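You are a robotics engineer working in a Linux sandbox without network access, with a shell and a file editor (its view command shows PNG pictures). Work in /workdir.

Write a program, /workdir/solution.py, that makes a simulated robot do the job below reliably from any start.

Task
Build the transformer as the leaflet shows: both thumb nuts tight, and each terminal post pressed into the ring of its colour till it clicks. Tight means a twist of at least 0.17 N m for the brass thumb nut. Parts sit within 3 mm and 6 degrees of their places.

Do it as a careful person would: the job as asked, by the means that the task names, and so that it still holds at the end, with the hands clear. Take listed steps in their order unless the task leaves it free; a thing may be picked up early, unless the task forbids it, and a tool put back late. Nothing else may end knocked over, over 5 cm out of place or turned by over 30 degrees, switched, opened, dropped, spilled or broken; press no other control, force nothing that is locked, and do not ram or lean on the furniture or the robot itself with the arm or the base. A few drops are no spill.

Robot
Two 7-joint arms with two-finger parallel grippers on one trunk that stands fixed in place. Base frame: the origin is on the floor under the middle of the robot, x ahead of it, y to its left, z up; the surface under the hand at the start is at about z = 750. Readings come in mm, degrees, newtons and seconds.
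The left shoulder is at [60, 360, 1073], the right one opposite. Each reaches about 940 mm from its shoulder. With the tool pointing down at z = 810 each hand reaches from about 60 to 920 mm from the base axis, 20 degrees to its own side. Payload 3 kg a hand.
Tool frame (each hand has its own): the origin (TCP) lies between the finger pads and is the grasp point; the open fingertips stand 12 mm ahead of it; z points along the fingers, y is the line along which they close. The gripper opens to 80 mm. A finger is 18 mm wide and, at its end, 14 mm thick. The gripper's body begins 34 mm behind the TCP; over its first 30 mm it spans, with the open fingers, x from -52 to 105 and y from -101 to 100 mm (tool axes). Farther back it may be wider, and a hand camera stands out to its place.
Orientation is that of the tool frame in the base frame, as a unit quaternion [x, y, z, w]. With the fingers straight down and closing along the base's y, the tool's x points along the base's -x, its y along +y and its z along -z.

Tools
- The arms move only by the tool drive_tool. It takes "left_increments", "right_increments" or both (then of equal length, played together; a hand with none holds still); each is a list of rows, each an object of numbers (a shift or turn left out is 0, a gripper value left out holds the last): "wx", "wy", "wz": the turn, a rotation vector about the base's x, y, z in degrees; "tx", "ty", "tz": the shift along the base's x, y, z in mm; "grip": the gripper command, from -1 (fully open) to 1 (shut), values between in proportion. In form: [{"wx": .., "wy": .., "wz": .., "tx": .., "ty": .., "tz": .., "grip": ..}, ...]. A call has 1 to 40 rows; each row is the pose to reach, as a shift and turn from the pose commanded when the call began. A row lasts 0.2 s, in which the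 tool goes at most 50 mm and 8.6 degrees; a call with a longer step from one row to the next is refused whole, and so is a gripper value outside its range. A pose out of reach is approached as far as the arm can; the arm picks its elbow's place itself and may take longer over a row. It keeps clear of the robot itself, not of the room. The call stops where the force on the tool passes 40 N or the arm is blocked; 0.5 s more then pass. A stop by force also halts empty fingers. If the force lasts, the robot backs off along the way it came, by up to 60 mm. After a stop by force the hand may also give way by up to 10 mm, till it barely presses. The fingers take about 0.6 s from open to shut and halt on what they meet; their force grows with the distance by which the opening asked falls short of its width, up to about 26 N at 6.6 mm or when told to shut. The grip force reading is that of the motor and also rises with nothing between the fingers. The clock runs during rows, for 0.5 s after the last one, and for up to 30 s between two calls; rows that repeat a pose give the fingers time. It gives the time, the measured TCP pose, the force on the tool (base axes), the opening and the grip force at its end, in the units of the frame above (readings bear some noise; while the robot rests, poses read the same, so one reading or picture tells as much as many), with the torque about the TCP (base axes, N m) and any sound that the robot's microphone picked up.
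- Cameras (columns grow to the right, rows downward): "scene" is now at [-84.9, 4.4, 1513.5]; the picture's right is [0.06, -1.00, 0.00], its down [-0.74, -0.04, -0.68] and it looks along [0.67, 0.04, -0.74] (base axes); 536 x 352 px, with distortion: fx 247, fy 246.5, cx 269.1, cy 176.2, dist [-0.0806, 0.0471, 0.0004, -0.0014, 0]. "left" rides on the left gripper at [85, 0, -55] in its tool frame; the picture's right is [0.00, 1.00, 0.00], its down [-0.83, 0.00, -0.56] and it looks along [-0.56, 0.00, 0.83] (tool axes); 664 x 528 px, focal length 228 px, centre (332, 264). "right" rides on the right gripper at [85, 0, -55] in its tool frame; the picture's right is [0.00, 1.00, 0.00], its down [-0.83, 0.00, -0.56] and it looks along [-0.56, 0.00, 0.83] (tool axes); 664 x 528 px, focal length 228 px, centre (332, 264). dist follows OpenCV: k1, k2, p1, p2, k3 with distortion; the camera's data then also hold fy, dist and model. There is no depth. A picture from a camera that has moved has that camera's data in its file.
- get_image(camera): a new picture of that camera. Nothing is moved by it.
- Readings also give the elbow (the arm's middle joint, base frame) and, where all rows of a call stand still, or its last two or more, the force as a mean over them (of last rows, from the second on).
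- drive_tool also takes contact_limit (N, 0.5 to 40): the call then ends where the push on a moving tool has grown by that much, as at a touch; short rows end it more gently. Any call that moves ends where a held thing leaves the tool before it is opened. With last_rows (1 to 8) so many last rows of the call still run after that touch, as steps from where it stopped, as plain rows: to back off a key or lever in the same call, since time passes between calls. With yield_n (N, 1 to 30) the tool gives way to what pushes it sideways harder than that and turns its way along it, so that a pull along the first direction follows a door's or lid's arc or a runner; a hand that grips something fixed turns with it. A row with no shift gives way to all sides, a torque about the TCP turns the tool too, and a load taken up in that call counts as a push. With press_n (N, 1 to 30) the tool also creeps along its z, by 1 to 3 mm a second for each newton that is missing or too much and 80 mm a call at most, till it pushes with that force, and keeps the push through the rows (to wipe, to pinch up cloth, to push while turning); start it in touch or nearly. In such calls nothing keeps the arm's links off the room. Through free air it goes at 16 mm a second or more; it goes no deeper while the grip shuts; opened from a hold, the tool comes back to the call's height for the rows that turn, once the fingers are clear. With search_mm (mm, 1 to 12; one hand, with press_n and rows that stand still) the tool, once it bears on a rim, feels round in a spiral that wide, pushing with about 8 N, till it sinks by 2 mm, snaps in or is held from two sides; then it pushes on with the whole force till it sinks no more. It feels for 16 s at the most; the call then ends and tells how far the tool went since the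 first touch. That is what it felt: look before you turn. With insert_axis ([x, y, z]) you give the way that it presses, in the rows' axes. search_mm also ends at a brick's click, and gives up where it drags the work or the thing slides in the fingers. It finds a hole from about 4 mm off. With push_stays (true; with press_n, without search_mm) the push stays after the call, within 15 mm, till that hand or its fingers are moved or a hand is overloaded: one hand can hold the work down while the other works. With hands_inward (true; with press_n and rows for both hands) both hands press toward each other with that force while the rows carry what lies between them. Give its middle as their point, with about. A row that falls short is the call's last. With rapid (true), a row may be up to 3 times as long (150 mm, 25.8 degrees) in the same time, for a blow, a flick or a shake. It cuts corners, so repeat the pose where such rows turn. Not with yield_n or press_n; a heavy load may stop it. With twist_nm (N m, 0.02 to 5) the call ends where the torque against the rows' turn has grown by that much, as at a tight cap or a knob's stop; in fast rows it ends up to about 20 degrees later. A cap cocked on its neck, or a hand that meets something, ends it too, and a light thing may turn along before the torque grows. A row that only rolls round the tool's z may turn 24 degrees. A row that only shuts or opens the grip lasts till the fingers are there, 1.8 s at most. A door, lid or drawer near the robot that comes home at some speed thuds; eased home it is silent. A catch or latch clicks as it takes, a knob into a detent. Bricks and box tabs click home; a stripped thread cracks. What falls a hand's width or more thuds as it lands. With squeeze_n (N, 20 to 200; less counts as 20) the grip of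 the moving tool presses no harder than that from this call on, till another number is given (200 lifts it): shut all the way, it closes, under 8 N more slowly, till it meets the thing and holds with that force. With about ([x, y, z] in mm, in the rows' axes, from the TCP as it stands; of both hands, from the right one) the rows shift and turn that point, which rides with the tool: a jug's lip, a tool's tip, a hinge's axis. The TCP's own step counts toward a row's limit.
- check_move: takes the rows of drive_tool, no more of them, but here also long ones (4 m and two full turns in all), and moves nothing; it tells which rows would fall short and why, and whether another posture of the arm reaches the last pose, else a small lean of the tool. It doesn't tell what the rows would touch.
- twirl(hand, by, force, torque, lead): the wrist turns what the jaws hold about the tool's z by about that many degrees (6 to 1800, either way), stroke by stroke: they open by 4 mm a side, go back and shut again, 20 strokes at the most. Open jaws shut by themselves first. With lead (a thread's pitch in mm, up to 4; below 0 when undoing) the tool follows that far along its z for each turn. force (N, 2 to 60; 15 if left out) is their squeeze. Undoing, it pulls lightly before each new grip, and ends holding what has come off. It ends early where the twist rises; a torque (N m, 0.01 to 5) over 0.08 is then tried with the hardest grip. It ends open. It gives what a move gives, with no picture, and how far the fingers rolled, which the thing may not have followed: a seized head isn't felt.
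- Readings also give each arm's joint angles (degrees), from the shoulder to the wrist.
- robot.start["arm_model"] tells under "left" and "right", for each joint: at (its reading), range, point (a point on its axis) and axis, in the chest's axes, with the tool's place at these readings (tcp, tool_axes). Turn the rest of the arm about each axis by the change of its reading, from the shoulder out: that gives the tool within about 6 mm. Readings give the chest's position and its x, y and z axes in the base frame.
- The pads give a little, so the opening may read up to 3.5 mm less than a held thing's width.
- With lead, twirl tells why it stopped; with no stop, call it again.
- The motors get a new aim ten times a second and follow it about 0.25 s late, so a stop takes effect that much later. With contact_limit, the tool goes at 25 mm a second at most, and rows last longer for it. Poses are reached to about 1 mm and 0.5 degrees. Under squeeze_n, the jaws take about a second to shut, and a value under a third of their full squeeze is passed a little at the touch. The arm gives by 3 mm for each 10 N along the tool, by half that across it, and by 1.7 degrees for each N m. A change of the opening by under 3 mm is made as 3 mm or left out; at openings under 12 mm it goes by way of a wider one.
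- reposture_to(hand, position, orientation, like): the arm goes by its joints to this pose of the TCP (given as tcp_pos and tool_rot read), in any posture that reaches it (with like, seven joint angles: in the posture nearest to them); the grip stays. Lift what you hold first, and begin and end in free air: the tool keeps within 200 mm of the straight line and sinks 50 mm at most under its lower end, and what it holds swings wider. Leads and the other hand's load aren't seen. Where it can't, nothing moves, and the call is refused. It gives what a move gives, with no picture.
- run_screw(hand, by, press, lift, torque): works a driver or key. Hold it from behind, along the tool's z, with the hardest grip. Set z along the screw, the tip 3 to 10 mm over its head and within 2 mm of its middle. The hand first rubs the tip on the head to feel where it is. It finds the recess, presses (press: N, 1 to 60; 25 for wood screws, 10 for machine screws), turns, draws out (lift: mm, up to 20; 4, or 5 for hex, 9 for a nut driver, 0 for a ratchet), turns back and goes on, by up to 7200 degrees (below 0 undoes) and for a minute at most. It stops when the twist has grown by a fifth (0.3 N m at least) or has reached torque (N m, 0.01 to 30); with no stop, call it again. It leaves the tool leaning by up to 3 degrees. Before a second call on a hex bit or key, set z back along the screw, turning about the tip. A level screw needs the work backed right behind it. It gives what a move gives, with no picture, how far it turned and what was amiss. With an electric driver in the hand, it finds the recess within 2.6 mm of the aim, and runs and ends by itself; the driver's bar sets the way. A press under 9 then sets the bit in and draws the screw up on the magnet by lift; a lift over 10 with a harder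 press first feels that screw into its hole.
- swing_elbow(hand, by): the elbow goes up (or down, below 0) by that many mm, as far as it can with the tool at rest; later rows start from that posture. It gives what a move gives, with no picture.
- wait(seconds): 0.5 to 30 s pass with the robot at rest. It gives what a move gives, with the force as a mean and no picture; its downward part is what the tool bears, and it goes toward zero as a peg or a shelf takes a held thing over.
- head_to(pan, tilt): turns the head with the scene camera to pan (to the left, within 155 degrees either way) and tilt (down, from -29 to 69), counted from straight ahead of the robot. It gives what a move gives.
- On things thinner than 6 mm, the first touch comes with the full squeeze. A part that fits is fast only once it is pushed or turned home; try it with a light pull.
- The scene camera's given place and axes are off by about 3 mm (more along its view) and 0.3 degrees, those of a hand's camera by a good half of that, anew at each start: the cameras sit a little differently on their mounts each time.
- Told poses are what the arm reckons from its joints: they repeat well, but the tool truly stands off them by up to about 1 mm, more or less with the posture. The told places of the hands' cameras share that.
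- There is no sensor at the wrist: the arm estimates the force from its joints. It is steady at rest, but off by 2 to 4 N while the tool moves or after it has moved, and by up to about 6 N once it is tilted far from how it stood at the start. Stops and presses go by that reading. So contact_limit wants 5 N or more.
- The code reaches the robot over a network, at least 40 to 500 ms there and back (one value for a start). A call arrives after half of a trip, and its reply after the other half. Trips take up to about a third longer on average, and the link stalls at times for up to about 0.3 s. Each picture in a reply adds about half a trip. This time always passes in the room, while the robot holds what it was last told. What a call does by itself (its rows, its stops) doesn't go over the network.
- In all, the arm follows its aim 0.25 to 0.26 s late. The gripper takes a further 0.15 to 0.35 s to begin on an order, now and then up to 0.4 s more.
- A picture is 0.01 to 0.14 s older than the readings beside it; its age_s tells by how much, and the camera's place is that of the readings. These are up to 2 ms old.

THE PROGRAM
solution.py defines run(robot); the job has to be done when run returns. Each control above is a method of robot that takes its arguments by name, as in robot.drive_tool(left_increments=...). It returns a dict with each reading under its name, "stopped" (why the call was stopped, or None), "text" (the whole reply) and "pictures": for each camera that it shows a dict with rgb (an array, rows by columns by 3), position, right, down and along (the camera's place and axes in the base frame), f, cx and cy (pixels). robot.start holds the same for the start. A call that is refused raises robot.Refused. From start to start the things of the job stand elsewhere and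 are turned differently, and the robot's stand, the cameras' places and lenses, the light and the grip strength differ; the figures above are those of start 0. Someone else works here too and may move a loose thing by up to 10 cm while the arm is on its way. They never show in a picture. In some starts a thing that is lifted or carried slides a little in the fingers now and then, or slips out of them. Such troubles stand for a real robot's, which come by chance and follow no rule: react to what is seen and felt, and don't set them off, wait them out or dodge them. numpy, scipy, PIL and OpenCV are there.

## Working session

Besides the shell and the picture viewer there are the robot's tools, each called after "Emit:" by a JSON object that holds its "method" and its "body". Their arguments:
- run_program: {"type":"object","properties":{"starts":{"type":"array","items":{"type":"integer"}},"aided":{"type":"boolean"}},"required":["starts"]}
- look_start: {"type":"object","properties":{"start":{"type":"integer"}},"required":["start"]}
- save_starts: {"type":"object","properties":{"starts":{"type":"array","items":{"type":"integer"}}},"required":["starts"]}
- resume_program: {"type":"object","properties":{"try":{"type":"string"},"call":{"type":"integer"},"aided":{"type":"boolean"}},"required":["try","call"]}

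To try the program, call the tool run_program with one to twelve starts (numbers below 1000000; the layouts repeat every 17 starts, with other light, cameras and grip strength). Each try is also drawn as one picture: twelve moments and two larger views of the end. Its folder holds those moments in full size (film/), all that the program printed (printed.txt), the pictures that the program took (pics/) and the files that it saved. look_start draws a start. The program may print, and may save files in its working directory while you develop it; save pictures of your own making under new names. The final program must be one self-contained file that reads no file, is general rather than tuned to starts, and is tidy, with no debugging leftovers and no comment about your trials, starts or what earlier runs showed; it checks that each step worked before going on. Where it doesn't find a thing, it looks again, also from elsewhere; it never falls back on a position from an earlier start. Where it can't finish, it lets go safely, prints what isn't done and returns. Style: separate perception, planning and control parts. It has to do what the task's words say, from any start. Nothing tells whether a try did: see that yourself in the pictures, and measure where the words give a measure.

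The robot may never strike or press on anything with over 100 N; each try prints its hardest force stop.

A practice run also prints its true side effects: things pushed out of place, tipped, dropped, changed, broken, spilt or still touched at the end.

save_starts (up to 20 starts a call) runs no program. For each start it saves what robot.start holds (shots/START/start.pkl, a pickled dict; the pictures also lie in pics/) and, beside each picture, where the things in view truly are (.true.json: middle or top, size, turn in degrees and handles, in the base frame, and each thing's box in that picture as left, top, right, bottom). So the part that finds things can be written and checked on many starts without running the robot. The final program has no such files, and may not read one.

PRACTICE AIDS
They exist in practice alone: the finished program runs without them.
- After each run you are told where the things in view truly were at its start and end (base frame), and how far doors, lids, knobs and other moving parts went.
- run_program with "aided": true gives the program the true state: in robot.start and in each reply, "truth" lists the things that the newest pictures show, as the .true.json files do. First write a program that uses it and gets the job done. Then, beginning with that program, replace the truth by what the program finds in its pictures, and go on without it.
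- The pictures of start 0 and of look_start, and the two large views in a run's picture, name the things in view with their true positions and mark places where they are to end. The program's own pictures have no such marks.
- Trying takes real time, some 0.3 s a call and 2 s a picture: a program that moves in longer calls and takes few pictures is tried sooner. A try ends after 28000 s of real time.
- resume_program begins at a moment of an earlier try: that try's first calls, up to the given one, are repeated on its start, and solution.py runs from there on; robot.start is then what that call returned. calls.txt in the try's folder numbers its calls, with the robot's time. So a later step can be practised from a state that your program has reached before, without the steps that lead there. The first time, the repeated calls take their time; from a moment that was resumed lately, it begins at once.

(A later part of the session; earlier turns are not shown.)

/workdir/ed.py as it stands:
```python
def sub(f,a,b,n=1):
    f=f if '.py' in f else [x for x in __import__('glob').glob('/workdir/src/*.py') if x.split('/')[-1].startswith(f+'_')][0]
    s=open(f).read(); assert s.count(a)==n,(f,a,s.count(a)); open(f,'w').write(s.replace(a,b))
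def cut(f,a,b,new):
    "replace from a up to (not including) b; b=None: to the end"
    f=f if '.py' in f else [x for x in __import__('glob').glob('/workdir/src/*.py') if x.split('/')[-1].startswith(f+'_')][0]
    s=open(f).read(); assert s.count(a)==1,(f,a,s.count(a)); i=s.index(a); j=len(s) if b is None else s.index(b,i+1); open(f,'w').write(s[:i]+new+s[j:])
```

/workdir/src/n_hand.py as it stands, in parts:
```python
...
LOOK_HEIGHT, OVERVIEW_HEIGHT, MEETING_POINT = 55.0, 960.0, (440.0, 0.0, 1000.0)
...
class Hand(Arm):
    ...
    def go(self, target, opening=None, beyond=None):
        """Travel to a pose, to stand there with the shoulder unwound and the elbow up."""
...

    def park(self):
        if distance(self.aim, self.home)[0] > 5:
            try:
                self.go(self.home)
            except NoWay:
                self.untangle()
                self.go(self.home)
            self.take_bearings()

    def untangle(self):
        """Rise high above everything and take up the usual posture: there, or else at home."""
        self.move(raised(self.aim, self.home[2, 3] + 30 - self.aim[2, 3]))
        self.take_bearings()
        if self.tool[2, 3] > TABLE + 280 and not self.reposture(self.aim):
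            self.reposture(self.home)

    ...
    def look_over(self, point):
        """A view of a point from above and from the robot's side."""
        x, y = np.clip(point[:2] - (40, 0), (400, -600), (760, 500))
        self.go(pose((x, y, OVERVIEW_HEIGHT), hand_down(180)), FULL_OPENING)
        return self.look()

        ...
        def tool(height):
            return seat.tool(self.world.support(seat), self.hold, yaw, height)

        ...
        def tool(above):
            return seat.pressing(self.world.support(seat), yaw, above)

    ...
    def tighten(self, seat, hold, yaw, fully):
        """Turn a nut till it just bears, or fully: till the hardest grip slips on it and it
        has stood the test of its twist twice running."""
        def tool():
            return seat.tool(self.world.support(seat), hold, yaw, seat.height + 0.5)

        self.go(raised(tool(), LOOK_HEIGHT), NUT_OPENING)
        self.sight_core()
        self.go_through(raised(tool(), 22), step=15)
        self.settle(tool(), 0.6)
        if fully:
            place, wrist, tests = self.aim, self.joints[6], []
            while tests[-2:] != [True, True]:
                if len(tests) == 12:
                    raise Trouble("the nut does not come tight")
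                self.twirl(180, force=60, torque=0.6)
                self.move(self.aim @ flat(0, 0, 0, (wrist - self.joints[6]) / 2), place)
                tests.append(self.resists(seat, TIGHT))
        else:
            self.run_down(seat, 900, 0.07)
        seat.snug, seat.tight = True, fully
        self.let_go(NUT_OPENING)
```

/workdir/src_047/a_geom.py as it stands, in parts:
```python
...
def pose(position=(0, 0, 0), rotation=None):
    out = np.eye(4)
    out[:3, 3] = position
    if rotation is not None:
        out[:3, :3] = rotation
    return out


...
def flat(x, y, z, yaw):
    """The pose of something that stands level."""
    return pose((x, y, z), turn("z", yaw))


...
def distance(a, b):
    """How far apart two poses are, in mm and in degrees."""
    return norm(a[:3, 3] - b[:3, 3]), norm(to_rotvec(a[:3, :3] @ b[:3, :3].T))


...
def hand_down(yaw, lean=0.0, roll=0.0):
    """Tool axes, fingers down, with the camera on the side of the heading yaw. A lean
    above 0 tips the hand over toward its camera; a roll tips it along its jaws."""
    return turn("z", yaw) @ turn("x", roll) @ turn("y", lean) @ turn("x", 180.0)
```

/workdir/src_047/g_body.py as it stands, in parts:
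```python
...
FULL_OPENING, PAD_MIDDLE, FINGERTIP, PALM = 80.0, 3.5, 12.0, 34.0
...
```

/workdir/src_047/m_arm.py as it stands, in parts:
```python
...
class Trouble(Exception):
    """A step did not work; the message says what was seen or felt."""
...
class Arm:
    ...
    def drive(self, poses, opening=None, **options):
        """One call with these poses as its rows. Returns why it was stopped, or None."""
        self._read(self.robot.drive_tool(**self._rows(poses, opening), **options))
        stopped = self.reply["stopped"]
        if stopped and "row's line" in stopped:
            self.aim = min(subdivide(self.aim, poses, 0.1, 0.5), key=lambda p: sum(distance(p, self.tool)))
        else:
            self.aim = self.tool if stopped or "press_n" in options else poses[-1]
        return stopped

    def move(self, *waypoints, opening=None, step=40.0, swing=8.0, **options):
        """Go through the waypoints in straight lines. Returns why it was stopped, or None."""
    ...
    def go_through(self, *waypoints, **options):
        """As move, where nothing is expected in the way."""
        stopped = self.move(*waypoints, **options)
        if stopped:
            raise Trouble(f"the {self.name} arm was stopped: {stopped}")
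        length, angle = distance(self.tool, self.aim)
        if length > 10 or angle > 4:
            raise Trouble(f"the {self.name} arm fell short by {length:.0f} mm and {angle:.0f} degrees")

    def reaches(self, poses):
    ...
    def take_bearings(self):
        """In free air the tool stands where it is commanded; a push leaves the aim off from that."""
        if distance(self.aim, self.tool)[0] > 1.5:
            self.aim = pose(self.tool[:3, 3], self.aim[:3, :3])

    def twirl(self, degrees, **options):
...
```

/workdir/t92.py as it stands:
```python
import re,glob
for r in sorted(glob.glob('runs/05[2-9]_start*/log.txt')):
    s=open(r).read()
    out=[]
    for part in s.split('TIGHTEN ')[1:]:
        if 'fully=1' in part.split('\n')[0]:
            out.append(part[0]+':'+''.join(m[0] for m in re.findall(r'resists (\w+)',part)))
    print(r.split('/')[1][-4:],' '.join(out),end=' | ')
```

Emit:
{"method": "run_program", "body": {"starts": [1802,1803,1804,1805,1806,1807,1808,1809,1810,1811,1812,1815]}}

```text
start 1802: the program ran to its end; ended at 1577 s after 646 calls; force stops 0; side effects: none; picture: runs/053_start1802/film.png
truly, at the start (base frame, mm): transformer core middle [648.0, 70.0, 820.0], turned -90.0 degrees; green spacer middle [519.0, 54.0, 755.0], turned 163.0 degrees; green spacer middle [604.0, 451.0, 755.0], turned 80.0 degrees; bare copper coil middle [440.0, 293.0, 762.0], turned -12.0 degrees; bare copper coil middle [561.0, 286.0, 762.0], turned -32.0 degrees; green spacer middle [703.0, 446.0, 755.0], turned 32.0 degrees; green spacer middle [552.0, 155.0, 755.0], turned 72.0 degrees; taped coil middle [468.0, 374.0, 760.0], turned -138.0 degrees; taped coil middle [465.0, 172.0, 760.0], turned -140.0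 degrees; core yoke middle [765.0, 194.0, 758.0], turned 93.0 degrees; porcelain sleeve middle [585.0, -148.0, 757.0], turned 4.0 degrees; porcelain sleeve middle [531.0, -223.0, 757.0], turned -112.0 degrees; terminal board middle [708.0, -162.0, 766.0], turned -91.0 degrees; brass thumb nut middle [425.0, -211.0, 757.0], turned -24.0 degrees; brass thumb nut middle [782.0, -71.0, 757.0], turned -67.0 degrees; green terminal post middle [737.0, 36.0, 757.0], turned -92.0 degrees
truly, at the end (base frame, mm): transformer core middle [648.0, 70.0, 820.0], turned -90.0 degrees; green spacer middle [648.0, 36.0, 817.0], turned 90.0 degrees; green spacer middle [648.0, 105.0, 817.0], turned 90.0 degrees; bare copper coil middle [648.0, 35.0, 800.0], turned -90.0 degrees; bare copper coil middle [648.0, 106.0, 800.0], turned 0.0 degrees; green spacer middle [648.0, 105.0, 783.0], turned 1.0 degrees; green spacer middle [648.0, 35.0, 783.0], turned -179.0 degrees; taped coil middle [648.0, 35.0, 832.0], turned 90.0 degrees; taped coil middle [648.0, 105.0, 832.0], turned -180.0 degrees; core yoke middle [648.0, 71.0, 853.0], turned 90.0 degrees; porcelain sleeve middle [649.0, -6.0, 868.0], turned 9.0 degrees; terminal board middle [648.0, 70.0, 879.0], turned -90.0 degrees; brass thumb nut middle [647.0, 146.0, 890.0], turned 60.0 degrees; brass thumb nut middle [648.0, -6.0, 890.0], turned -59.0 degrees; green terminal post middle [648.0, 48.0, 888.0], turned -74.0 degrees; black terminal post middle [648.0, 114.0, 888.0], turned 105.0 degrees
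The transformer is built: both nuts are tight and all five posts have clicked home.

start 1803: the program ran to its end; ended at 1436 s after 652 calls; force stops 0; side effects: none; picture: runs/053_start1803/film.png
truly, at the start (base frame, mm): transformer core middle [748.0, 70.0, 820.0], turned -90.0 degrees; green spacer middle [673.0, 417.0, 755.0], turned -36.0 degrees; green spacer middle [549.0, 48.0, 755.0], turned 120.0 degrees; bare copper coil middle [586.0, 258.0, 762.0], turned -7.0 degrees; bare copper coil middle [818.0, 443.0, 762.0], turned -160.0 degrees; green spacer middle [734.0, 286.0, 755.0], turned -163.0 degrees; green spacer middle [839.0, 304.0, 755.0], turned -150.0 degrees; taped coil middle [625.0, 140.0, 760.0], turned 7.0 degrees; taped coil middle [648.0, 332.0, 760.0], turned 174.0 degrees; core yoke middle [851.0, 122.0, 758.0], turned 107.0 degrees; porcelain sleeve middle [631.0, -143.0, 757.0], turned 164.0 degrees; porcelain sleeve middle [851.0, -38.0, 757.0], turned -67.0 degrees; terminal board middle [814.0, -189.0, 766.0], turned -88.0 degrees; brass thumb nut middle [651.0, -234.0, 757.0], turned -20.0 degrees; brass thumb nut middle [687.0, -95.0, 757.0], turned -38.0 degrees; green terminal post middle [922.0, -173.0, 757.0], turned -91.0 degrees
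truly, at the end (base frame, mm): transformer core middle [747.0, 70.0, 820.0], turned -90.0 degrees; green spacer middle [748.0, 105.0, 817.0], turned 0.0 degrees; green spacer middle [747.0, 35.0, 783.0], turned 91.0 degrees; bare copper coil middle [747.0, 36.0, 800.0], turned 90.0 degrees; bare copper coil middle [748.0, 105.0, 800.0], turned 90.0 degrees; green spacer middle [748.0, 105.0, 783.0], turned 91.0 degrees; green spacer middle [748.0, 36.0, 817.0], turned -90.0 degrees; taped coil middle [747.0, 105.0, 832.0], turned -90.0 degrees; taped coil middle [748.0, 36.0, 832.0], turned -90.0 degrees; core yoke middle [748.0, 71.0, 853.0], turned 90.0 degrees; porcelain sleeve middle [747.0, -5.0, 868.0], turned 7.0 degrees; terminal board middle [747.0, 70.0, 879.0], turned -89.0 degrees; brass thumb nut middle [748.0, -6.0, 890.0], turned -128.0 degrees; brass thumb nut middle [747.0, 146.0, 890.0], turned 41.0 degrees; green terminal post middle [922.0, -173.0, 757.0], turned -91.0 degrees; black terminal post middle [625.0, 78.0, 757.0], turned 1.0 degrees
Stopped: the left arm has no clear way. Not done: tighten the right nut at 133 mm; put the posts into their rings

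start 1804: the program ran to its end; ended at 1566 s after 602 calls; force stops 0; side effects: none; picture: runs/053_start1804/film.png
truly, at the start (base frame, mm): transformer core middle [645.0, 17.0, 820.0], turned -97.0 degrees; green spacer middle [523.0, 65.0, 755.0], turned -45.0 degrees; green spacer middle [464.0, 261.0, 755.0], turned -53.0 degrees; bare copper coil middle [640.0, 342.0, 762.0], turned 124.0 degrees; bare copper coil middle [882.0, 284.0, 762.0], turned 31.0 degrees; green spacer middle [671.0, 426.0, 755.0], turned 68.0 degrees; green spacer middle [705.0, 191.0, 755.0], turned -73.0 degrees; taped coil middle [532.0, 367.0, 760.0], turned 128.0 degrees; taped coil middle [529.0, 161.0, 760.0], turned 56.0 degrees; core yoke middle [752.0, 30.0, 758.0], turned -89.0 degrees; porcelain sleeve middle [604.0, 179.0, 757.0], turned 94.0 degrees; porcelain sleeve middle [465.0, -43.0, 757.0], turned -96.0 degrees; terminal board middle [728.0, -230.0, 766.0], turned -90.0 degrees; brass thumb nut middle [794.0, -350.0, 757.0], turned 99.0 degrees; brass thumb nut middle [484.0, -238.0, 757.0], turned -104.0 degrees; green terminal post middle [743.0, -94.0, 757.0], turned -170.0 degrees
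truly, at the end (base frame, mm): transformer core middle [645.0, 17.0, 820.0], turned -98.0 degrees; green spacer middle [641.0, -18.0, 783.0], turned -8.0 degrees; green spacer middle [640.0, -18.0, 817.0], turned -8.0 degrees; bare copper coil middle [650.0, 51.0, 800.0], turned 172.0 degrees; bare copper coil middle [640.0, -19.0, 800.0], turned -98.0 degrees; green spacer middle [650.0, 51.0, 817.0], turned 82.0 degrees; green spacer middle [650.0, 51.0, 783.0], turned 173.0 degrees; taped coil middle [641.0, -18.0, 832.0], turned 172.0 degrees; taped coil middle [650.0, 51.0, 832.0], turned 82.0 degrees; core yoke middle [646.0, 17.0, 853.0], turned -98.0 degrees; porcelain sleeve middle [635.0, -59.0, 868.0], turned -178.0 degrees; terminal board middle [646.0, 17.0, 879.0], turned -98.0 degrees; brass thumb nut middle [655.0, 92.0, 890.0], turned -168.0 degrees; brass thumb nut middle [635.0, -59.0, 890.0], turned -53.0 degrees; green terminal post middle [643.0, -5.0, 888.0], turned -23.0 degrees; black terminal post middle [652.0, 60.0, 888.0], turned -47.0 degrees
The transformer is built: both nuts are tight and all five posts have clicked home.

start 1805: the program ran to its end; ended at 2151 s after 764 calls; force stops 0; side effects: none; picture: runs/053_start1805/film.png
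truly, at the start (base frame, mm): transformer core middle [744.0, -94.0, 820.0], turned -88.0 degrees; green spacer middle [574.0, 53.0, 755.0], turned -169.0 degrees; green spacer middle [678.0, 274.0, 755.0], turned 94.0 degrees; bare copper coil middle [818.0, 317.0, 762.0], turned 106.0 degrees; bare copper coil middle [742.0, 83.0, 762.0], turned -135.0 degrees; green spacer middle [493.0, 68.0, 755.0], turned -173.0 degrees; green spacer middle [882.0, 111.0, 755.0], turned -177.0 degrees; taped coil middle [890.0, 202.0, 760.0], turned -67.0 degrees; taped coil middle [726.0, 179.0, 760.0], turned 138.0 degrees; core yoke middle [867.0, -68.0, 758.0], turned -108.0 degrees; porcelain sleeve middle [658.0, -325.0, 757.0], turned 94.0 degrees; porcelain sleeve middle [628.0, -69.0, 757.0], turned 0.0 degrees; terminal board middle [864.0, -338.0, 766.0], turned -87.0 degrees; brass thumb nut middle [864.0, -198.0, 757.0], turned 24.0 degrees; brass thumb nut middle [665.0, -424.0, 757.0], turned 36.0 degrees; green terminal post middle [541.0, -149.0, 757.0], turned 168.0 degrees
truly, at the end (base frame, mm): transformer core middle [747.0, 5.0, 820.0], turned -88.0 degrees; green spacer middle [746.0, 39.0, 783.0], turned 93.0 degrees; green spacer middle [747.0, 39.0, 817.0], turned -88.0 degrees; bare copper coil middle [749.0, -31.0, 800.0], turned -88.0 degrees; bare copper coil middle [747.0, 39.0, 800.0], turned 92.0 degrees; green spacer middle [749.0, -31.0, 783.0], turned 92.0 degrees; green spacer middle [749.0, -31.0, 817.0], turned 2.0 degrees; taped coil middle [749.0, -30.0, 832.0], turned 2.0 degrees; taped coil middle [747.0, 39.0, 832.0], turned -178.0 degrees; core yoke middle [747.0, 5.0, 853.0], turned -88.0 degrees; porcelain sleeve middle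 [750.0, -72.0, 868.0], turned 158.0 degrees; terminal board middle [748.0, 5.0, 879.0], turned -88.0 degrees; brass thumb nut middle [745.0, 81.0, 890.0], turned -154.0 degrees; brass thumb nut middle [750.0, -71.0, 890.0], turned -23.0 degrees; green terminal post middle [748.0, -17.0, 888.0], turned -104.0 degrees; black terminal post middle [746.0, 49.0, 888.0], turned 94.0 degrees
The transformer is built: both nuts are tight and all five posts have clicked home.

start 1806: the program ran to its end; ended at 1618 s after 725 calls; force stops 0; side effects: none; picture: runs/053_start1806/film.png
truly, at the start (base frame, mm): transformer core middle [748.0, 20.0, 820.0], turned -90.0 degrees; green spacer middle [708.0, 179.0, 755.0], turned 31.0 degrees; green spacer middle [648.0, 333.0, 755.0], turned -24.0 degrees; bare copper coil middle [708.0, 255.0, 762.0], turned 1.0 degrees; bare copper coil middle [720.0, 420.0, 762.0], turned -165.0 degrees; green spacer middle [526.0, 217.0, 755.0], turned 58.0 degrees; green spacer middle [767.0, 341.0, 755.0], turned 71.0 degrees; taped coil middle [555.0, 335.0, 760.0], turned -91.0 degrees; taped coil middle [872.0, 251.0, 760.0], turned 145.0 degrees; core yoke middle [873.0, 45.0, 758.0], turned -74.0 degrees; porcelain sleeve middle [941.0, -348.0, 757.0], turned 164.0 degrees; porcelain sleeve middle [522.0, 68.0, 757.0], turned 53.0 degrees; terminal board middle [828.0, -183.0, 766.0], turned -94.0 degrees; brass thumb nut middle [655.0, -41.0, 757.0], turned 92.0 degrees; brass thumb nut middle [773.0, -386.0, 757.0], turned -136.0 degrees; green terminal post middle [634.0, 89.0, 757.0], turned 48.0 degrees
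truly, at the end (base frame, mm): transformer core middle [748.0, 20.0, 820.0], turned -91.0 degrees; green spacer middle [749.0, 55.0, 817.0], turned -1.0 degrees; green spacer middle [748.0, -14.0, 817.0], turned 90.0 degrees; bare copper coil middle [749.0, 55.0, 800.0], turned -1.0 degrees; bare copper coil middle [748.0, -14.0, 800.0], turned -90.0 degrees; green spacer middle [748.0, -15.0, 783.0], turned 179.0 degrees; green spacer middle [748.0, 55.0, 783.0], turned 89.0 degrees; taped coil middle [748.0, 55.0, 832.0], turned 89.0 degrees; taped coil middle [748.0, -14.0, 832.0], turned 179.0 degrees; core yoke middle [748.0, 21.0, 853.0], turned -91.0 degrees; porcelain sleeve middle [748.0, -55.0, 868.0], turned 155.0 degrees; terminal board middle [748.0, 21.0, 879.0], turned -91.0 degrees; brass thumb nut middle [748.0, 96.0, 890.0], turned -30.0 degrees; brass thumb nut middle [747.0, -56.0, 890.0], turned -13.0 degrees; green terminal post middle [748.0, -1.0, 888.0], turned -47.0 degrees; black terminal post middle [749.0, 65.0, 888.0], turned -108.0 degrees
The transformer is built: both nuts are tight and all five posts have clicked home.

start 1807: the program ran to its end; ended at 1341 s after 595 calls; force stops 0; side effects: none; picture: runs/053_start1807/film.png
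truly, at the start (base frame, mm): transformer core middle [693.0, -35.0, 820.0], turned 95.0 degrees; green spacer middle [569.0, 68.0, 755.0], turned 23.0 degrees; green spacer middle [606.0, 299.0, 755.0], turned -148.0 degrees; bare copper coil middle [716.0, 115.0, 762.0], turned -95.0 degrees; bare copper coil middle [684.0, 282.0, 762.0], turned -92.0 degrees; green spacer middle [639.0, 202.0, 755.0], turned 39.0 degrees; green spacer middle [780.0, 250.0, 755.0], turned 50.0 degrees; taped coil middle [800.0, 353.0, 760.0], turned -51.0 degrees; taped coil middle [793.0, -3.0, 760.0], turned 91.0 degrees; core yoke middle [485.0, -16.0, 758.0], turned 90.0 degrees; porcelain sleeve middle [630.0, -271.0, 757.0], turned 133.0 degrees; porcelain sleeve middle [806.0, -137.0, 757.0], turned -60.0 degrees; terminal board middle [789.0, -261.0, 766.0], turned -93.0 degrees; brass thumb nut middle [753.0, -430.0, 757.0], turned -77.0 degrees; brass thumb nut middle [544.0, -295.0, 757.0], turned -115.0 degrees; green terminal post middle [607.0, -359.0, 757.0], turned 82.0 degrees
truly, at the end (base frame, mm): transformer core middle [692.0, -35.0, 820.0], turned 95.0 degrees; green spacer middle [695.0, -70.0, 783.0], turned 95.0 degrees; green spacer middle [695.0, -70.0, 817.0], turned -175.0 degrees; bare copper coil middle [690.0, 0.0, 800.0], turned -85.0 degrees; bare copper coil middle [695.0, -70.0, 800.0], turned 5.0 degrees; green spacer middle [690.0, 0.0, 817.0], turned 5.0 degrees; green spacer middle [690.0, 0.0, 783.0], turned 95.0 degrees; taped coil middle [690.0, 0.0, 832.0], turned -175.0 degrees; taped coil middle [695.0, -70.0, 832.0], turned 5.0 degrees; core yoke middle [693.0, -34.0, 853.0], turned 95.0 degrees; porcelain sleeve middle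 [699.0, -110.0, 868.0], turned -130.0 degrees; terminal board middle [693.0, -34.0, 879.0], turned -85.0 degrees; brass thumb nut middle [686.0, 41.0, 890.0], turned 68.0 degrees; brass thumb nut middle [699.0, -111.0, 890.0], turned -135.0 degrees; green terminal post middle [695.0, -56.0, 888.0], turned -40.0 degrees; black terminal post middle [689.0, 9.0, 888.0], turned 75.0 degrees
The transformer is built: both nuts are tight and all five posts have clicked home.

start 1808: the program ran to its end; ended at 1550 s after 610 calls; force stops 0; side effects: none; picture: runs/053_start1808/film.png
truly, at the start (base frame, mm): transformer core middle [656.0, -142.0, 820.0], turned -89.0 degrees; green spacer middle [432.0, -55.0, 755.0], turned -94.0 degrees; green spacer middle [437.0, 70.0, 755.0], turned 139.0 degrees; bare copper coil middle [682.0, 22.0, 762.0], turned -94.0 degrees; bare copper coil middle [474.0, 252.0, 762.0], turned 156.0 degrees; green spacer middle [593.0, 127.0, 755.0], turned -38.0 degrees; green spacer middle [685.0, 99.0, 755.0], turned 57.0 degrees; taped coil middle [806.0, 171.0, 760.0], turned 138.0 degrees; taped coil middle [555.0, -62.0, 760.0], turned -81.0 degrees; core yoke middle [767.0, -81.0, 758.0], turned -78.0 degrees; porcelain sleeve middle [912.0, -364.0, 757.0], turned -83.0 degrees; porcelain sleeve middle [484.0, -132.0, 757.0], turned 139.0 degrees; terminal board middle [737.0, -351.0, 766.0], turned -79.0 degrees; brass thumb nut middle [429.0, -212.0, 757.0], turned -115.0 degrees; brass thumb nut middle [713.0, -552.0, 757.0], turned -132.0 degrees; green terminal post middle [656.0, -533.0, 757.0], turned 95.0 degrees
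truly, at the end (base frame, mm): transformer core middle [655.0, -142.0, 820.0], turned -90.0 degrees; green spacer middle [656.0, -107.0, 817.0], turned 180.0 degrees; green spacer middle [654.0, -176.0, 817.0], turned -90.0 degrees; bare copper coil middle [655.0, -107.0, 800.0], turned -91.0 degrees; bare copper coil middle [654.0, -176.0, 800.0], turned -90.0 degrees; green spacer middle [654.0, -177.0, 783.0], turned 90.0 degrees; green spacer middle [656.0, -108.0, 783.0], turned 90.0 degrees; taped coil middle [654.0, -176.0, 832.0], turned 0.0 degrees; taped coil middle [655.0, -107.0, 832.0], turned 180.0 degrees; core yoke middle [654.0, -141.0, 853.0], turned -90.0 degrees; porcelain sleeve middle [654.0, -218.0, 868.0], turned 112.0 degrees; terminal board middle [655.0, -142.0, 879.0], turned -91.0 degrees; brass thumb nut middle [654.0, -218.0, 890.0], turned 102.0 degrees; brass thumb nut middle [655.0, -66.0, 890.0], turned -84.0 degrees; green terminal post middle [655.0, -164.0, 888.0], turned -57.0 degrees; black terminal post middle [655.0, -98.0, 888.0], turned 89.0 degrees
The transformer is built: both nuts are tight and all five posts have clicked home.

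start 1809: the program ran to its end; ended at 1420 s after 579 calls; force stops 0; side effects: none; picture: runs/053_start1809/film.png
truly, at the start (base frame, mm): transformer core middle [666.0, -69.0, 820.0], turned -101.0 degrees; green spacer middle [539.0, 203.0, 755.0], turned -65.0 degrees; green spacer middle [485.0, 90.0, 755.0], turned -67.0 degrees; bare copper coil middle [442.0, 188.0, 762.0], turned -15.0 degrees; bare copper coil middle [669.0, 286.0, 762.0], turned -167.0 degrees; green spacer middle [504.0, -135.0, 755.0], turned 174.0 degrees; green spacer middle [550.0, -43.0, 755.0], turned -117.0 degrees; taped coil middle [748.0, 272.0, 760.0], turned 26.0 degrees; taped coil middle [700.0, 115.0, 760.0], turned -167.0 degrees; core yoke middle [762.0, -65.0, 758.0], turned -90.0 degrees; porcelain sleeve middle [434.0, -376.0, 757.0], turned 129.0 degrees; porcelain sleeve middle [415.0, -330.0, 757.0], turned 3.0 degrees; terminal board middle [728.0, -330.0, 766.0], turned -90.0 degrees; brass thumb nut middle [594.0, -267.0, 757.0], turned 48.0 degrees; brass thumb nut middle [803.0, -345.0, 757.0], turned -37.0 degrees; green terminal post middle [754.0, -446.0, 757.0], turned -166.0 degrees
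truly, at the end (base frame, mm): transformer core middle [666.0, -68.0, 820.0], turned -101.0 degrees; green spacer middle [660.0, -103.0, 817.0], turned -11.0 degrees; green spacer middle [660.0, -103.0, 783.0], turned -11.0 degrees; bare copper coil middle [659.0, -103.0, 800.0], turned 79.0 degrees; bare copper coil middle [672.0, -34.0, 800.0], turned 169.0 degrees; green spacer middle [672.0, -35.0, 783.0], turned 79.0 degrees; green spacer middle [673.0, -34.0, 817.0], turned 170.0 degrees; taped coil middle [660.0, -102.0, 832.0], turned 169.0 degrees; taped coil middle [673.0, -34.0, 832.0], turned 79.0 degrees; core yoke middle [666.0, -69.0, 853.0], turned -101.0 degrees; porcelain sleeve middle [652.0, -143.0, 868.0], turned 8.0 degrees; terminal board middle [666.0, -68.0, 879.0], turned -101.0 degrees; brass thumb nut middle [651.0, -143.0, 890.0], turned 43.0 degrees; brass thumb nut middle [680.0, 6.0, 890.0], turned 59.0 degrees; green terminal post middle [662.0, -90.0, 888.0], turned -69.0 degrees; black terminal post middle [675.0, -25.0, 888.0], turned 84.0 degrees
The transformer is built: both nuts are tight and all five posts have clicked home.

start 1810: the program ran to its end; ended at 1449 s after 650 calls; force stops 0; side effects: none; picture: runs/053_start1810/film.png
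truly, at the start (base frame, mm): transformer core middle [648.0, 47.0, 820.0], turned -91.0 degrees; green spacer middle [645.0, 278.0, 755.0], turned -121.0 degrees; green spacer middle [464.0, 350.0, 755.0], turned 102.0 degrees; bare copper coil middle [768.0, 264.0, 762.0], turned 138.0 degrees; bare copper coil middle [679.0, 402.0, 762.0], turned 127.0 degrees; green spacer middle [532.0, 177.0, 755.0], turned -109.0 degrees; green spacer middle [522.0, 13.0, 755.0], turned 95.0 degrees; taped coil middle [587.0, 437.0, 760.0], turned 98.0 degrees; taped coil middle [406.0, 188.0, 760.0], turned -6.0 degrees; core yoke middle [741.0, 110.0, 758.0], turned -89.0 degrees; porcelain sleeve middle [604.0, -119.0, 757.0], turned -172.0 degrees; porcelain sleeve middle [591.0, -206.0, 757.0], turned -5.0 degrees; terminal board middle [712.0, -234.0, 766.0], turned -88.0 degrees; brass thumb nut middle [709.0, -100.0, 757.0], turned 159.0 degrees; brass thumb nut middle [605.0, -375.0, 757.0], turned -92.0 degrees; green terminal post middle [451.0, 17.0, 757.0], turned 36.0 degrees
truly, at the end (base frame, mm): transformer core middle [648.0, 47.0, 820.0], turned -91.0 degrees; green spacer middle [649.0, 82.0, 783.0], turned -180.0 degrees; green spacer middle [648.0, 12.0, 817.0], turned -1.0 degrees; bare copper coil middle [649.0, 82.0, 800.0], turned 179.0 degrees; bare copper coil middle [648.0, 13.0, 800.0], turned 89.0 degrees; green spacer middle [648.0, 12.0, 783.0], turned -91.0 degrees; green spacer middle [649.0, 82.0, 817.0], turned -1.0 degrees; taped coil middle [649.0, 82.0, 832.0], turned 89.0 degrees; taped coil middle [648.0, 12.0, 832.0], turned -91.0 degrees; core yoke middle [649.0, 48.0, 853.0], turned 89.0 degrees; porcelain sleeve middle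 [647.0, -28.0, 868.0], turned 67.0 degrees; terminal board middle [649.0, 47.0, 879.0], turned -91.0 degrees; brass thumb nut middle [649.0, 123.0, 890.0], turned 59.0 degrees; brass thumb nut middle [647.0, -29.0, 890.0], turned 134.0 degrees; green terminal post middle [648.0, 25.0, 888.0], turned 134.0 degrees; black terminal post middle [649.0, 91.0, 888.0], turned 155.0 degrees
The transformer is built: both nuts are tight and all five posts have clicked home.

start 1811: the program ran to its end; ended at 1444 s after 619 calls; force stops 0; side effects: none; picture: runs/053_start1811/film.png
truly, at the start (base frame, mm): transformer core middle [646.0, -30.0, 820.0], turned -89.0 degrees; green spacer middle [451.0, -42.0, 755.0], turned 37.0 degrees; green spacer middle [460.0, 145.0, 755.0], turned 104.0 degrees; bare copper coil middle [645.0, 176.0, 762.0], turned 80.0 degrees; bare copper coil middle [626.0, 319.0, 762.0], turned 63.0 degrees; green spacer middle [548.0, -25.0, 755.0], turned 179.0 degrees; green spacer middle [710.0, 276.0, 755.0], turned -1.0 degrees; taped coil middle [793.0, 279.0, 760.0], turned -179.0 degrees; taped coil middle [745.0, 114.0, 760.0], turned 169.0 degrees; core yoke middle [784.0, -29.0, 758.0], turned -89.0 degrees; porcelain sleeve middle [575.0, -185.0, 757.0], turned 59.0 degrees; porcelain sleeve middle [459.0, -304.0, 757.0], turned 174.0 degrees; terminal board middle [721.0, -286.0, 766.0], turned -90.0 degrees; brass thumb nut middle [845.0, -279.0, 757.0], turned -19.0 degrees; brass thumb nut middle [797.0, -205.0, 757.0], turned 44.0 degrees; green terminal post middle [550.0, -299.0, 757.0], turned 142.0 degrees
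truly, at the end (base frame, mm): transformer core middle [646.0, -30.0, 820.0], turned -89.0 degrees; green spacer middle [646.0, -64.0, 817.0], turned 91.0 degrees; green spacer middle [647.0, -65.0, 783.0], turned -178.0 degrees; bare copper coil middle [646.0, 6.0, 800.0], turned 1.0 degrees; bare copper coil middle [647.0, -65.0, 800.0], turned 91.0 degrees; green spacer middle [646.0, 6.0, 817.0], turned 91.0 degrees; green spacer middle [646.0, 5.0, 783.0], turned -89.0 degrees; taped coil middle [646.0, -65.0, 832.0], turned -89.0 degrees; taped coil middle [646.0, 6.0, 832.0], turned 91.0 degrees; core yoke middle [647.0, -29.0, 853.0], turned -89.0 degrees; porcelain sleeve middle [648.0, -106.0, 868.0], turned 79.0 degrees; terminal board middle [647.0, -30.0, 879.0], turned -89.0 degrees; brass thumb nut middle [647.0, -106.0, 890.0], turned 40.0 degrees; brass thumb nut middle [645.0, 46.0, 890.0], turned 51.0 degrees; green terminal post middle [647.0, -52.0, 888.0], turned -45.0 degrees; black terminal post middle [646.0, 14.0, 888.0], turned 107.0 degrees
The transformer is built: both nuts are tight and all five posts have clicked home.

start 1812: the program ran to its end; ended at 1558 s after 695 calls; force stops 0; side effects: none; picture: runs/053_start1812/film.png
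truly, at the start (base frame, mm): transformer core middle [703.0, 7.0, 820.0], turned -86.0 degrees; green spacer middle [503.0, 73.0, 755.0], turned 56.0 degrees; green spacer middle [559.0, 191.0, 755.0], turned 107.0 degrees; bare copper coil middle [684.0, 360.0, 762.0], turned -129.0 degrees; bare copper coil middle [893.0, 278.0, 762.0], turned 27.0 degrees; green spacer middle [665.0, 147.0, 755.0], turned -180.0 degrees; green spacer middle [436.0, 198.0, 755.0], turned 155.0 degrees; taped coil middle [647.0, 238.0, 760.0], turned -141.0 degrees; taped coil middle [786.0, 183.0, 760.0], turned -144.0 degrees; core yoke middle [828.0, 4.0, 758.0], turned -99.0 degrees; porcelain sleeve middle [586.0, 5.0, 757.0], turned -91.0 degrees; porcelain sleeve middle [571.0, -132.0, 757.0], turned 62.0 degrees; terminal board middle [806.0, -280.0, 766.0], turned -98.0 degrees; brass thumb nut middle [549.0, -54.0, 757.0], turned -168.0 degrees; brass thumb nut middle [777.0, -451.0, 757.0], turned 28.0 degrees; green terminal post middle [502.0, -11.0, 757.0], turned -19.0 degrees
truly, at the end (base frame, mm): transformer core middle [702.0, 6.0, 820.0], turned -87.0 degrees; green spacer middle [705.0, -28.0, 783.0], turned 3.0 degrees; green spacer middle [700.0, 41.0, 783.0], turned 3.0 degrees; bare copper coil middle [700.0, 42.0, 800.0], turned -87.0 degrees; bare copper coil middle [704.0, -28.0, 800.0], turned -177.0 degrees; green spacer middle [704.0, -29.0, 817.0], turned 3.0 degrees; green spacer middle [700.0, 41.0, 817.0], turned 93.0 degrees; taped coil middle [704.0, -29.0, 832.0], turned -87.0 degrees; taped coil middle [700.0, 41.0, 832.0], turned 93.0 degrees; core yoke middle [702.0, 7.0, 853.0], turned -87.0 degrees; porcelain sleeve middle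 [707.0, -69.0, 868.0], turned -64.0 degrees; terminal board middle [702.0, 6.0, 879.0], turned -87.0 degrees; brass thumb nut middle [707.0, -70.0, 890.0], turned -168.0 degrees; brass thumb nut middle [698.0, 82.0, 890.0], turned -61.0 degrees; green terminal post middle [703.0, -16.0, 888.0], turned -17.0 degrees; black terminal post middle [700.0, 50.0, 888.0], turned 108.0 degrees
The transformer is built: both nuts are tight and all five posts have clicked home.

start 1815: the program ran to its end; ended at 1390 s after 618 calls; force stops 0; side effects: none; picture: runs/053_start1815/film.png
truly, at the start (base frame, mm): transformer core middle [689.0, 19.0, 820.0], turned -93.0 degrees; green spacer middle [534.0, 13.0, 755.0], turned -176.0 degrees; green spacer middle [812.0, 287.0, 755.0], turned -111.0 degrees; bare copper coil middle [626.0, 222.0, 762.0], turned -97.0 degrees; bare copper coil middle [811.0, 425.0, 762.0], turned 164.0 degrees; green spacer middle [590.0, 109.0, 755.0], turned -14.0 degrees; green spacer middle [793.0, 189.0, 755.0], turned 90.0 degrees; taped coil middle [660.0, 394.0, 760.0], turned 85.0 degrees; taped coil middle [510.0, 188.0, 760.0], turned 84.0 degrees; core yoke middle [789.0, 9.0, 758.0], turned -87.0 degrees; porcelain sleeve middle [606.0, -18.0, 757.0], turned -177.0 degrees; porcelain sleeve middle [837.0, -194.0, 757.0], turned -72.0 degrees; terminal board middle [760.0, -207.0, 766.0], turned -89.0 degrees; brass thumb nut middle [548.0, -128.0, 757.0], turned 165.0 degrees; brass thumb nut middle [482.0, -82.0, 757.0], turned 92.0 degrees; green terminal post middle [647.0, 154.0, 757.0], turned 169.0 degrees
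truly, at the end (base frame, mm): transformer core middle [688.0, 19.0, 820.0], turned -94.0 degrees; green spacer middle [686.0, -16.0, 817.0], turned -94.0 degrees; green spacer middle [691.0, 53.0, 783.0], turned 176.0 degrees; bare copper coil middle [686.0, -16.0, 800.0], turned -4.0 degrees; bare copper coil middle [690.0, 54.0, 800.0], turned -4.0 degrees; green spacer middle [686.0, -16.0, 783.0], turned 86.0 degrees; green spacer middle [691.0, 54.0, 817.0], turned -4.0 degrees; taped coil middle [690.0, 54.0, 832.0], turned -4.0 degrees; taped coil middle [686.0, -16.0, 832.0], turned 176.0 degrees; core yoke middle [688.0, 19.0, 853.0], turned -94.0 degrees; porcelain sleeve middle [683.0, -57.0, 868.0], turned -2.0 degrees; terminal board middle [689.0, 19.0, 879.0], turned -94.0 degrees; brass thumb nut middle [693.0, 94.0, 890.0], turned -108.0 degrees; brass thumb nut middle [683.0, -57.0, 890.0], turned -39.0 degrees; green terminal post middle [687.0, -3.0, 888.0], turned -64.0 degrees; black terminal post middle [692.0, 63.0, 888.0], turned 104.0 degrees
The transformer is built: both nuts are tight and all five posts have clicked home.
```

```bash
cd /workdir && python3 t92.py | cut -d'|' -f7-; echo; grep -n "TIGHTEN\|TROUBLE" runs/053_start1803/log.txt | cut -c1-130 | head -20; n=$(grep -n "TIGHTEN.*fully=1" runs/053_start1803/log.txt | sed -n 2p | cut -d: -f1); sed -n "$((n-3)),$((n+34))p" runs/053_start1803/log.txt | cut -c1-200
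```

```text
 1802 r:FTT r:TT | 1803 l:FTT | 1804 l:TT l:TT | 1805 l:TT r:TT | 1806 l:FTT r:TT | 1807 r:FTT r:TT | 1808 r:FTT r:TT | 1809 r:FFTT r:TFTT | 1810 r:FTT r:TT | 1811 r:TT r:TT | 1812 r:FTT r:TT | 1815 l:TT l:TT | 

509:TIGHTEN right 76.0 315 fully=0
524:TIGHTEN left -76.0 240 fully=1
559:TROUBLE the left arm fell short by 20 mm and 132 degrees
565:TROUBLE the left arm fell short by 1 mm and 132 degrees
572:TROUBLE the left arm fell short by 0 mm and 132 degrees
582:TROUBLE the left arm has no clear way
592:TROUBLE the left arm has no clear way
602:TROUBLE the left arm has no clear way
612:TROUBLE the left arm has no clear way
622:TROUBLE the left arm has no clear way
632:TROUBLE the left arm has no clear way
642:TROUBLE the left arm has no clear way
652:TROUBLE the left arm has no clear way
662:TROUBLE the left arm has no clear way
672:TROUBLE the left arm has no clear way
682:TROUBLE the left arm has no clear way
692:TROUBLE the left arm has no clear way
702:TROUBLE the left arm has no clear way
712:TROUBLE the left arm has no clear way
722:TROUBLE the left arm has no clear waysed: invalid option -- '3'
Usage: sed [OPTION]... {script-only-if-no-other-script} [input-file]...

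  -n, --quiet, --silent
                 suppress automatic printing of pattern space
      --debug
                 annotate program execution
  -e script, --expression=script
                 add the script to the commands to be executed
  -f script-file, --file=script-file
                 add the contents of script-file to the commands to be executed
  --follow-symlinks
                 follow symlinks when processing in place
  -i[SUFFIX], --in-place[=SUFFIX]
                 edit files in place (makes backup if SUFFIX supplied)
  -l N, --line-length=N
                 specify the desired line-wrap length for the 'l' command
  --posix
                 disable all GNU extensions.
  -E, -r, --regexp-extended
                 use extended regular expressions in the script
                 (for portability use POSIX -E).
  -s, --separate
                 consider files as separate rather than as a single,
                 continuous long stream.
      --sandbox
                 operate in sandbox mode (disable e/r/w commands).
  -u, --unbuffered
                 load minimal amounts of data from the input files and flush
                 the output buffers more often
  -z, --null-data
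                 separate lines by NUL characters
      --help     display this help and exit
      --version  output version information and exit

If no -e, --expression, -f, or --file option is given, then the first
non-option argument is taken as the sed script to interpret.  All
remaining arguments are names of input files; if no input files are
specified, then the standard input is read.

GNU sed home page: <https://www.gnu.org/software/sed/>.
General help using GNU software: <https://www.gnu.org/gethelp/>.
```

```bash
cd /workdir && sed -n 524,592p runs/053_start1803/log.txt | cut -c1-215 | sed -e 's/F \[[^]]*\]//' -e 's/  */ /g'
```

```text
TIGHTEN left -76.0 240 fully=1
 #358 t1013 l 25r [748.3 144.2 953.6] op 37.8 J 8 38 12 81 -9 62 -8 
 #359 image left
 core True q0.85 [748.1 68.2 750. ] -89.8
 #360 t1015 l 3r [747.5 144.4 920.6] op 37.8 J 8 40 12 82 -9 59 -8 
 #361 t1017 l 5r {'contact_limit': 14.0} [747.7 144.1 898.8] op 37.8 J 8 42 12 83 -9 56 -8 
 settled err [-0.1 -0.1 0.3] off [0. 0. 0.]
 #362 t1026 l twirl {'by': 180.0, 'force': 60, 'torque': 0.6} [746.6 146.6 899.4] op 38.0 J -11 48 39 82 -33 61 -176 fingers rolled: 180.0 strokes: 2
 #363 t1028 l 21r [747.1 147.3 898.9] op 38.0 J -30 88 93 78 -88 94 -209 
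 #364 t1029 l 2r [746.9 147. 899.1] op 38.0 J -30 88 93 78 -88 94 -209 
 #365 t1030 l 2r [746.5 146.9 898.3] op 38.0 J -30 83 87 78 -82 89 -194 
 #366 t1032 l 1r [746.8 147. 898.4] op 24.0 J -30 83 87 78 -82 89 -194 
 #367 t1036 l 12r {'twist_nm': 0.17} [747.1 146.9 898.5] op 24.0 J -30 87 91 78 -88 92 -209 
 #368 t1038 l 1r [746.6 146.6 898.8] op 39.0 J -30 87 91 78 -87 92 -209 
 #369 t1039 l 2r [746.7 146.6 898.9] op 39.0 J -30 84 88 78 -84 90 -200 
 resists False
 #370 t1067 l twirl {'by': 180.0, 'force': 60, 'torque': 0.6} [747.1 146.8 897.9] op 37.7 J -19 55 52 81 -44 65 -29 fingers rolled: 180.0 strokes: 3
 #371 t1070 l 9r [748.1 144. 899.3] op 37.7 J -16 52 46 81 -39 63 7 
 #372 t1071 l 2r [747.8 144.1 899.4] op 37.7 J -14 51 43 82 -36 62 21 
 #373 t1072 l 1r [748.2 145.9 899. ] op 24.0 J -14 51 43 82 -36 62 21 
 #374 t1074 l 12r {'twist_nm': 0.17} [748. 145.9 899. ] op 24.0 J -14 51 43 82 -36 62 21 STOP stopped in row 2 (left hand): the torque grew by the amount asked
 #375 t1075 l 1r [748. 145.8 899. ] op 39.0 J -14 51 43 82 -36 62 21 
 #376 t1076 l 2r [747.4 143.8 898.2] op 39.0 J -15 51 44 81 -38 63 7 
 resists True
 #377 t1087 l twirl {'by': 180.0, 'force': 60, 'torque': 0.6} [746.4 146.7 899. ] op 37.6 J -16 52 46 82 -40 63 -173 fingers rolled: 180.0 strokes: 2
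 #378 t1089 l 22r [746.4 146.8 899. ] op 37.6 J -30 80 84 79 -79 86 -209 
 #379 t1090 l 2r [746.4 146.8 899. ] op 37.6 J -30 85 89 79 -85 90 -209 
 #380 t1091 l 2r [746.3 146.7 899.2] op 37.6 J -30 82 86 79 -81 88 -194 
 #381 t1093 l 1r [746.6 146.9 899.3] op 23.5 J -30 82 86 79 -81 88 -194 
 #382 t1094 l 12r {'twist_nm': 0.17} [746.7 146.9 899.3] op 23.5 J -30 82 86 79 -81 88 -196 STOP stopped in row 2 (left hand): the torque grew by the amount asked
 #383 t1096 l 1r [746.7 146.8 899.2] op 38.5 J -30 82 86 79 -81 88 -195 
 #384 t1097 l 19r [747.3 148.4 899.4] op 38.5 J -30 91 95 79 -92 95 -209 
 resists True
 #385 t1098 l 1r [747.3 148.6 899.5] op 38.5 J -30 91 95 79 -92 95 -209 
 #386 t1100 l 4r [746.9 148.4 933.9] op 38.5 J -30 88 96 78 -89 97 -209 
TROUBLE the left arm fell short by 20 mm and 132 degrees
CLEAR [746.9 148.4 933.9]
 #387 t1104 l 17r [746.4 152.8 913.5] op 38.5 J -31 79 85 80 -78 87 -77 
 #388 t1105 l 1r [746.3 152.5 913.5] op 38.5 J -31 79 85 80 -78 87 -77 
 #389 t1107 l 6r [745.6 152.6 969. ] op 38.5 J -30 76 88 78 -76 91 -78 
 #391 t1112 l 15r [687. 113. 959.3] op 79.9 J -34 79 93 90 -80 93 -170 
TROUBLE the left arm fell short by 1 mm and 132 degrees
CLEAR [687. 113. 959.3]
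 #392 t1117 l 17r [687.5 112.9 959.3] op 79.9 J -34 73 88 91 -73 88 -39 
 #393 t1118 l 1r [687.5 112.9 959.3] op 79.9 J -34 73 88 91 -73 88 -39 
 #394 t1119 l 3r [687.2 112.9 980.4] op 79.9 J -34 72 88 90 -72 89 -40 
 #396 t1127 l 22r [657.8 113.1 899.9] op 79.9 J -22 42 51 103 -39 55 118 
 #397 t1129 l 9r [647.2 112.6 960. ] op 79.9 J 85 68 -86 101 68 82 118 
TROUBLE the left arm fell short by 0 mm and 132 degrees
CLEAR [647.2 112.6 960. ]
 #398 t1130 l 17r [647.3 113.4 960. ] op 79.9 J 84 80 -95 100 79 93 119 
 #399 t1131 l 1r [647.1 113.4 960.2] op 79.9 J 84 80 -95 100 79 93 119 
 #400 t1133 l 2r [646.8 113.1 979.7] op 79.9 J 84 81 -98 99 80 96 119 
 #401 check left hand would fall short: row 2, 3, 4, 5, 6, 7, 8, 9, 10, 11, 12, 13, 14, 15, 16, 17, 18, 19, 20, 21, 22, 23 (row 2: joint 7 at its end (1 is at the shoulder); short by 23.0 mm and 8.0 degrees; anot
 #402 check left hand would fall short: row 2, 3, 4, 5, 6, 7, 8, 9, 10, 11, 12, 13, 14, 15, 16, 17, 18, 19, 20, 21, 22, 23 (row 2: joint 7 at its end (1 is at the shoulder); short by 22.0 mm and 7.0 degrees; anot
 #403 check left hand would fall short: row 2, 3, 4, 5, 6, 7, 8, 9, 10, 11, 12, 13, 14, 15, 16, 17, 18, 19, 20, 21, 22, 23 (row 2: joint 7 at its end (1 is at the shoulder); short by 22.0 mm and 8.0 degrees; anot
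 #404 check left hand would fall short: row 2, 3, 4, 5, 6, 7, 8, 9, 10, 11, 12, 13, 14, 15, 16, 17, 18, 19, 20, 21, 22, 23 (row 2: joint 7 at its end (1 is at the shoulder); short by 23.0 mm and 8.0 degrees; anot
 #405 check left hand would fall short: row 2, 3, 4, 5, 6, 7, 8, 9, 10, 11, 12, 13, 14, 15, 16, 17, 18, 19, 20, 21, 22, 23 (row 2: joint 7 at its end (1 is at the shoulder); short by 22.0 mm and 8.0 degrees; anot
TROUBLE the left arm has no clear way
CLEAR [646.8 113.1 979.7]
 #406 t1139 l 1r [646.9 113.2 980.2] op 79.9 J 83 87 -102 99 85 101 119 
 #407 t1140 l 1r [646.9 113.2 979.9] op 79.9 J 83 87 -102 99 85 101 119 
 #408 t1141 l 1r [646.9 113.2 979.8] op 79.9 J 83 87 -102 99 85 101 119 
 #409 check left hand would fall short: row 2, 3, 4, 5, 6, 7, 8, 9, 10, 11, 12, 13, 14, 15, 16, 17, 18, 19, 20, 21, 22, 23 (row 2: joint 7 at its end (1 is at the shoulder); short by 24.0 mm and 8.0 degrees; anot
 #410 check left hand would fall short: row 2, 3, 4, 5, 6, 7, 8, 9, 10, 11, 12, 13, 14, 15, 16, 17, 18, 19, 20, 21, 22, 23 (row 2: joint 7 at its end (1 is at the shoulder); short by 25.0 mm and 8.0 degrees; anot
 #411 check left hand would fall short: row 2, 3, 4, 5, 6, 7, 8, 9, 10, 11, 12, 13, 14, 15, 16, 17, 18, 19, 20, 21, 22, 23 (row 2: joint 7 at its end (1 is at the shoulder); short by 24.0 mm and 8.0 degrees; anot
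 #412 check left hand would fall short: row 2, 3, 4, 5, 6, 7, 8, 9, 10, 11, 12, 13, 14, 15, 16, 17, 18, 19, 20, 21, 22, 23 (row 2: joint 7 at its end (1 is at the shoulder); short by 24.0 mm and 8.0 degrees; anot
 #413 check left hand would fall short: row 2, 3, 4, 5, 6, 7, 8, 9, 10, 11, 12 (row 2: joint 7 at its end (1 is at the shoulder); short by 48.0 mm and 16.0 degrees; another posture of the arm reaches the last pos
TROUBLE the left arm has no clear way
```

```bash
cd /workdir && python3 - <<'E'
from ed import *
sub('n','self.move(self.aim @ flat(0, 0, 0, (wrist - self.joints[6]) / 2), place)','self.go_through(self.aim @ flat(0, 0, 0, self.side * (self.joints[6] - wrist) / 2), place)')
sub('m','''        stopped = self.reply["stopped"]
        if stopped and "row's line" in stopped:''','''        stopped, (length, angle) = self.reply["stopped"], distance(self.tool, poses[-1])
        if not stopped and "press_n" not in options and (length > 10 or angle > 4):
            stopped = f"it fell short by {length:.0f} mm and {angle:.0f} degrees"
        if stopped and "row's line" in stopped:''')
sub('m','''            raise Trouble(f"the {self.name} arm was stopped: {stopped}")
        length, angle = distance(self.tool, self.aim)
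        if length > 10 or angle > 4:
            raise Trouble(f"the {self.name} arm fell short by {length:.0f} mm and {angle:.0f} degrees")
''','''            raise Trouble(f"the {self.name} arm was stopped: {stopped}")
''')
sub('m','''        if distance(self.aim, self.tool)[0] > 1.5:
            self.aim = pose(self.tool[:3, 3], self.aim[:3, :3])
''','''        length, angle = distance(self.aim, self.tool)
        if angle > 1.5:
            self.aim = self.tool
        elif length > 1.5:
            self.aim = pose(self.tool[:3, 3], self.aim[:3, :3])
''')
sub('n','''    def park(self):
        if distance(self.aim, self.home)[0] > 5:
            try:
                self.go(self.home)
            except NoWay:
                self.untangle()
                self.go(self.home)
            self.take_bearings()
''','''    def go_aloft(self, target, opening=None):
        """Go to a pose high over the bench; if there is no way from the arm's posture, then from the usual one."""
        try:
            self.go(target, opening)
        except NoWay:
            self.untangle()
            self.go(target, opening)
        self.take_bearings()

    def park(self):
        if distance(self.aim, self.home)[0] > 5:
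            self.go_aloft(self.home)
''')
sub('n','self.go(pose((x, y, OVERVIEW_HEIGHT), hand_down(180)), FULL_OPENING)','self.go_aloft(pose((x, y, OVERVIEW_HEIGHT), hand_down(180)), FULL_OPENING)')
E
python3 lint.py | grep -v foreign; grep -h "fell short" runs/0[345]*/log.txt | sed 's/TROUBLE the //' | sort | uniq -c | sort -rn | head -20; for s in runs/053_start*; do echo "== $s $(grep -c 'held thing left' $s/log.txt)"; grep -E "TROUBLE" $s/log.txt | grep -v "held thing" | cut -c9-110 | uniq -c | head -8; done
```

```text
undefined set()
unused names set()
unused attrs set()
long lines 0 lines 2446
      3 left arm fell short by 1 mm and 47 degrees
      1 left arm fell short by 28 mm and 147 degrees
      1 left arm fell short by 20 mm and 132 degrees
      1 left arm fell short by 1 mm and 147 degrees
      1 left arm fell short by 1 mm and 132 degrees
      1 left arm fell short by 0 mm and 132 degrees
== runs/053_start1802 4
      4 there is no way to get at a board
== runs/053_start1803 0
      1 the left arm fell short by 20 mm and 132 degrees
      1 the left arm fell short by 1 mm and 132 degrees
      1 the left arm fell short by 0 mm and 132 degrees
     31 the left arm has no clear way
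== runs/053_start1804 0
      1 the yoke goes on at one end only
== runs/053_start1805 2
      1 the core is not where it was
      1 the yoke goes on at one end only
      1 the nut does not find its rod
== runs/053_start1806 6
      1 the left arm fell short by 28 mm and 147 degrees
      1 the left arm fell short by 1 mm and 147 degrees
      2 the left arm has no clear way
      3 the left arm fell short by 1 mm and 47 degrees
== runs/053_start1807 0
== runs/053_start1808 0
      1 the right arm has no clear way
== runs/053_start1809 0
== runs/053_start1810 6
      1 the green post is not where it was
      2 the right arm has no clear way
== runs/053_start1811 2
== runs/053_start1812 10
== runs/053_start1815 0
      3 the right arm has no clear way
```

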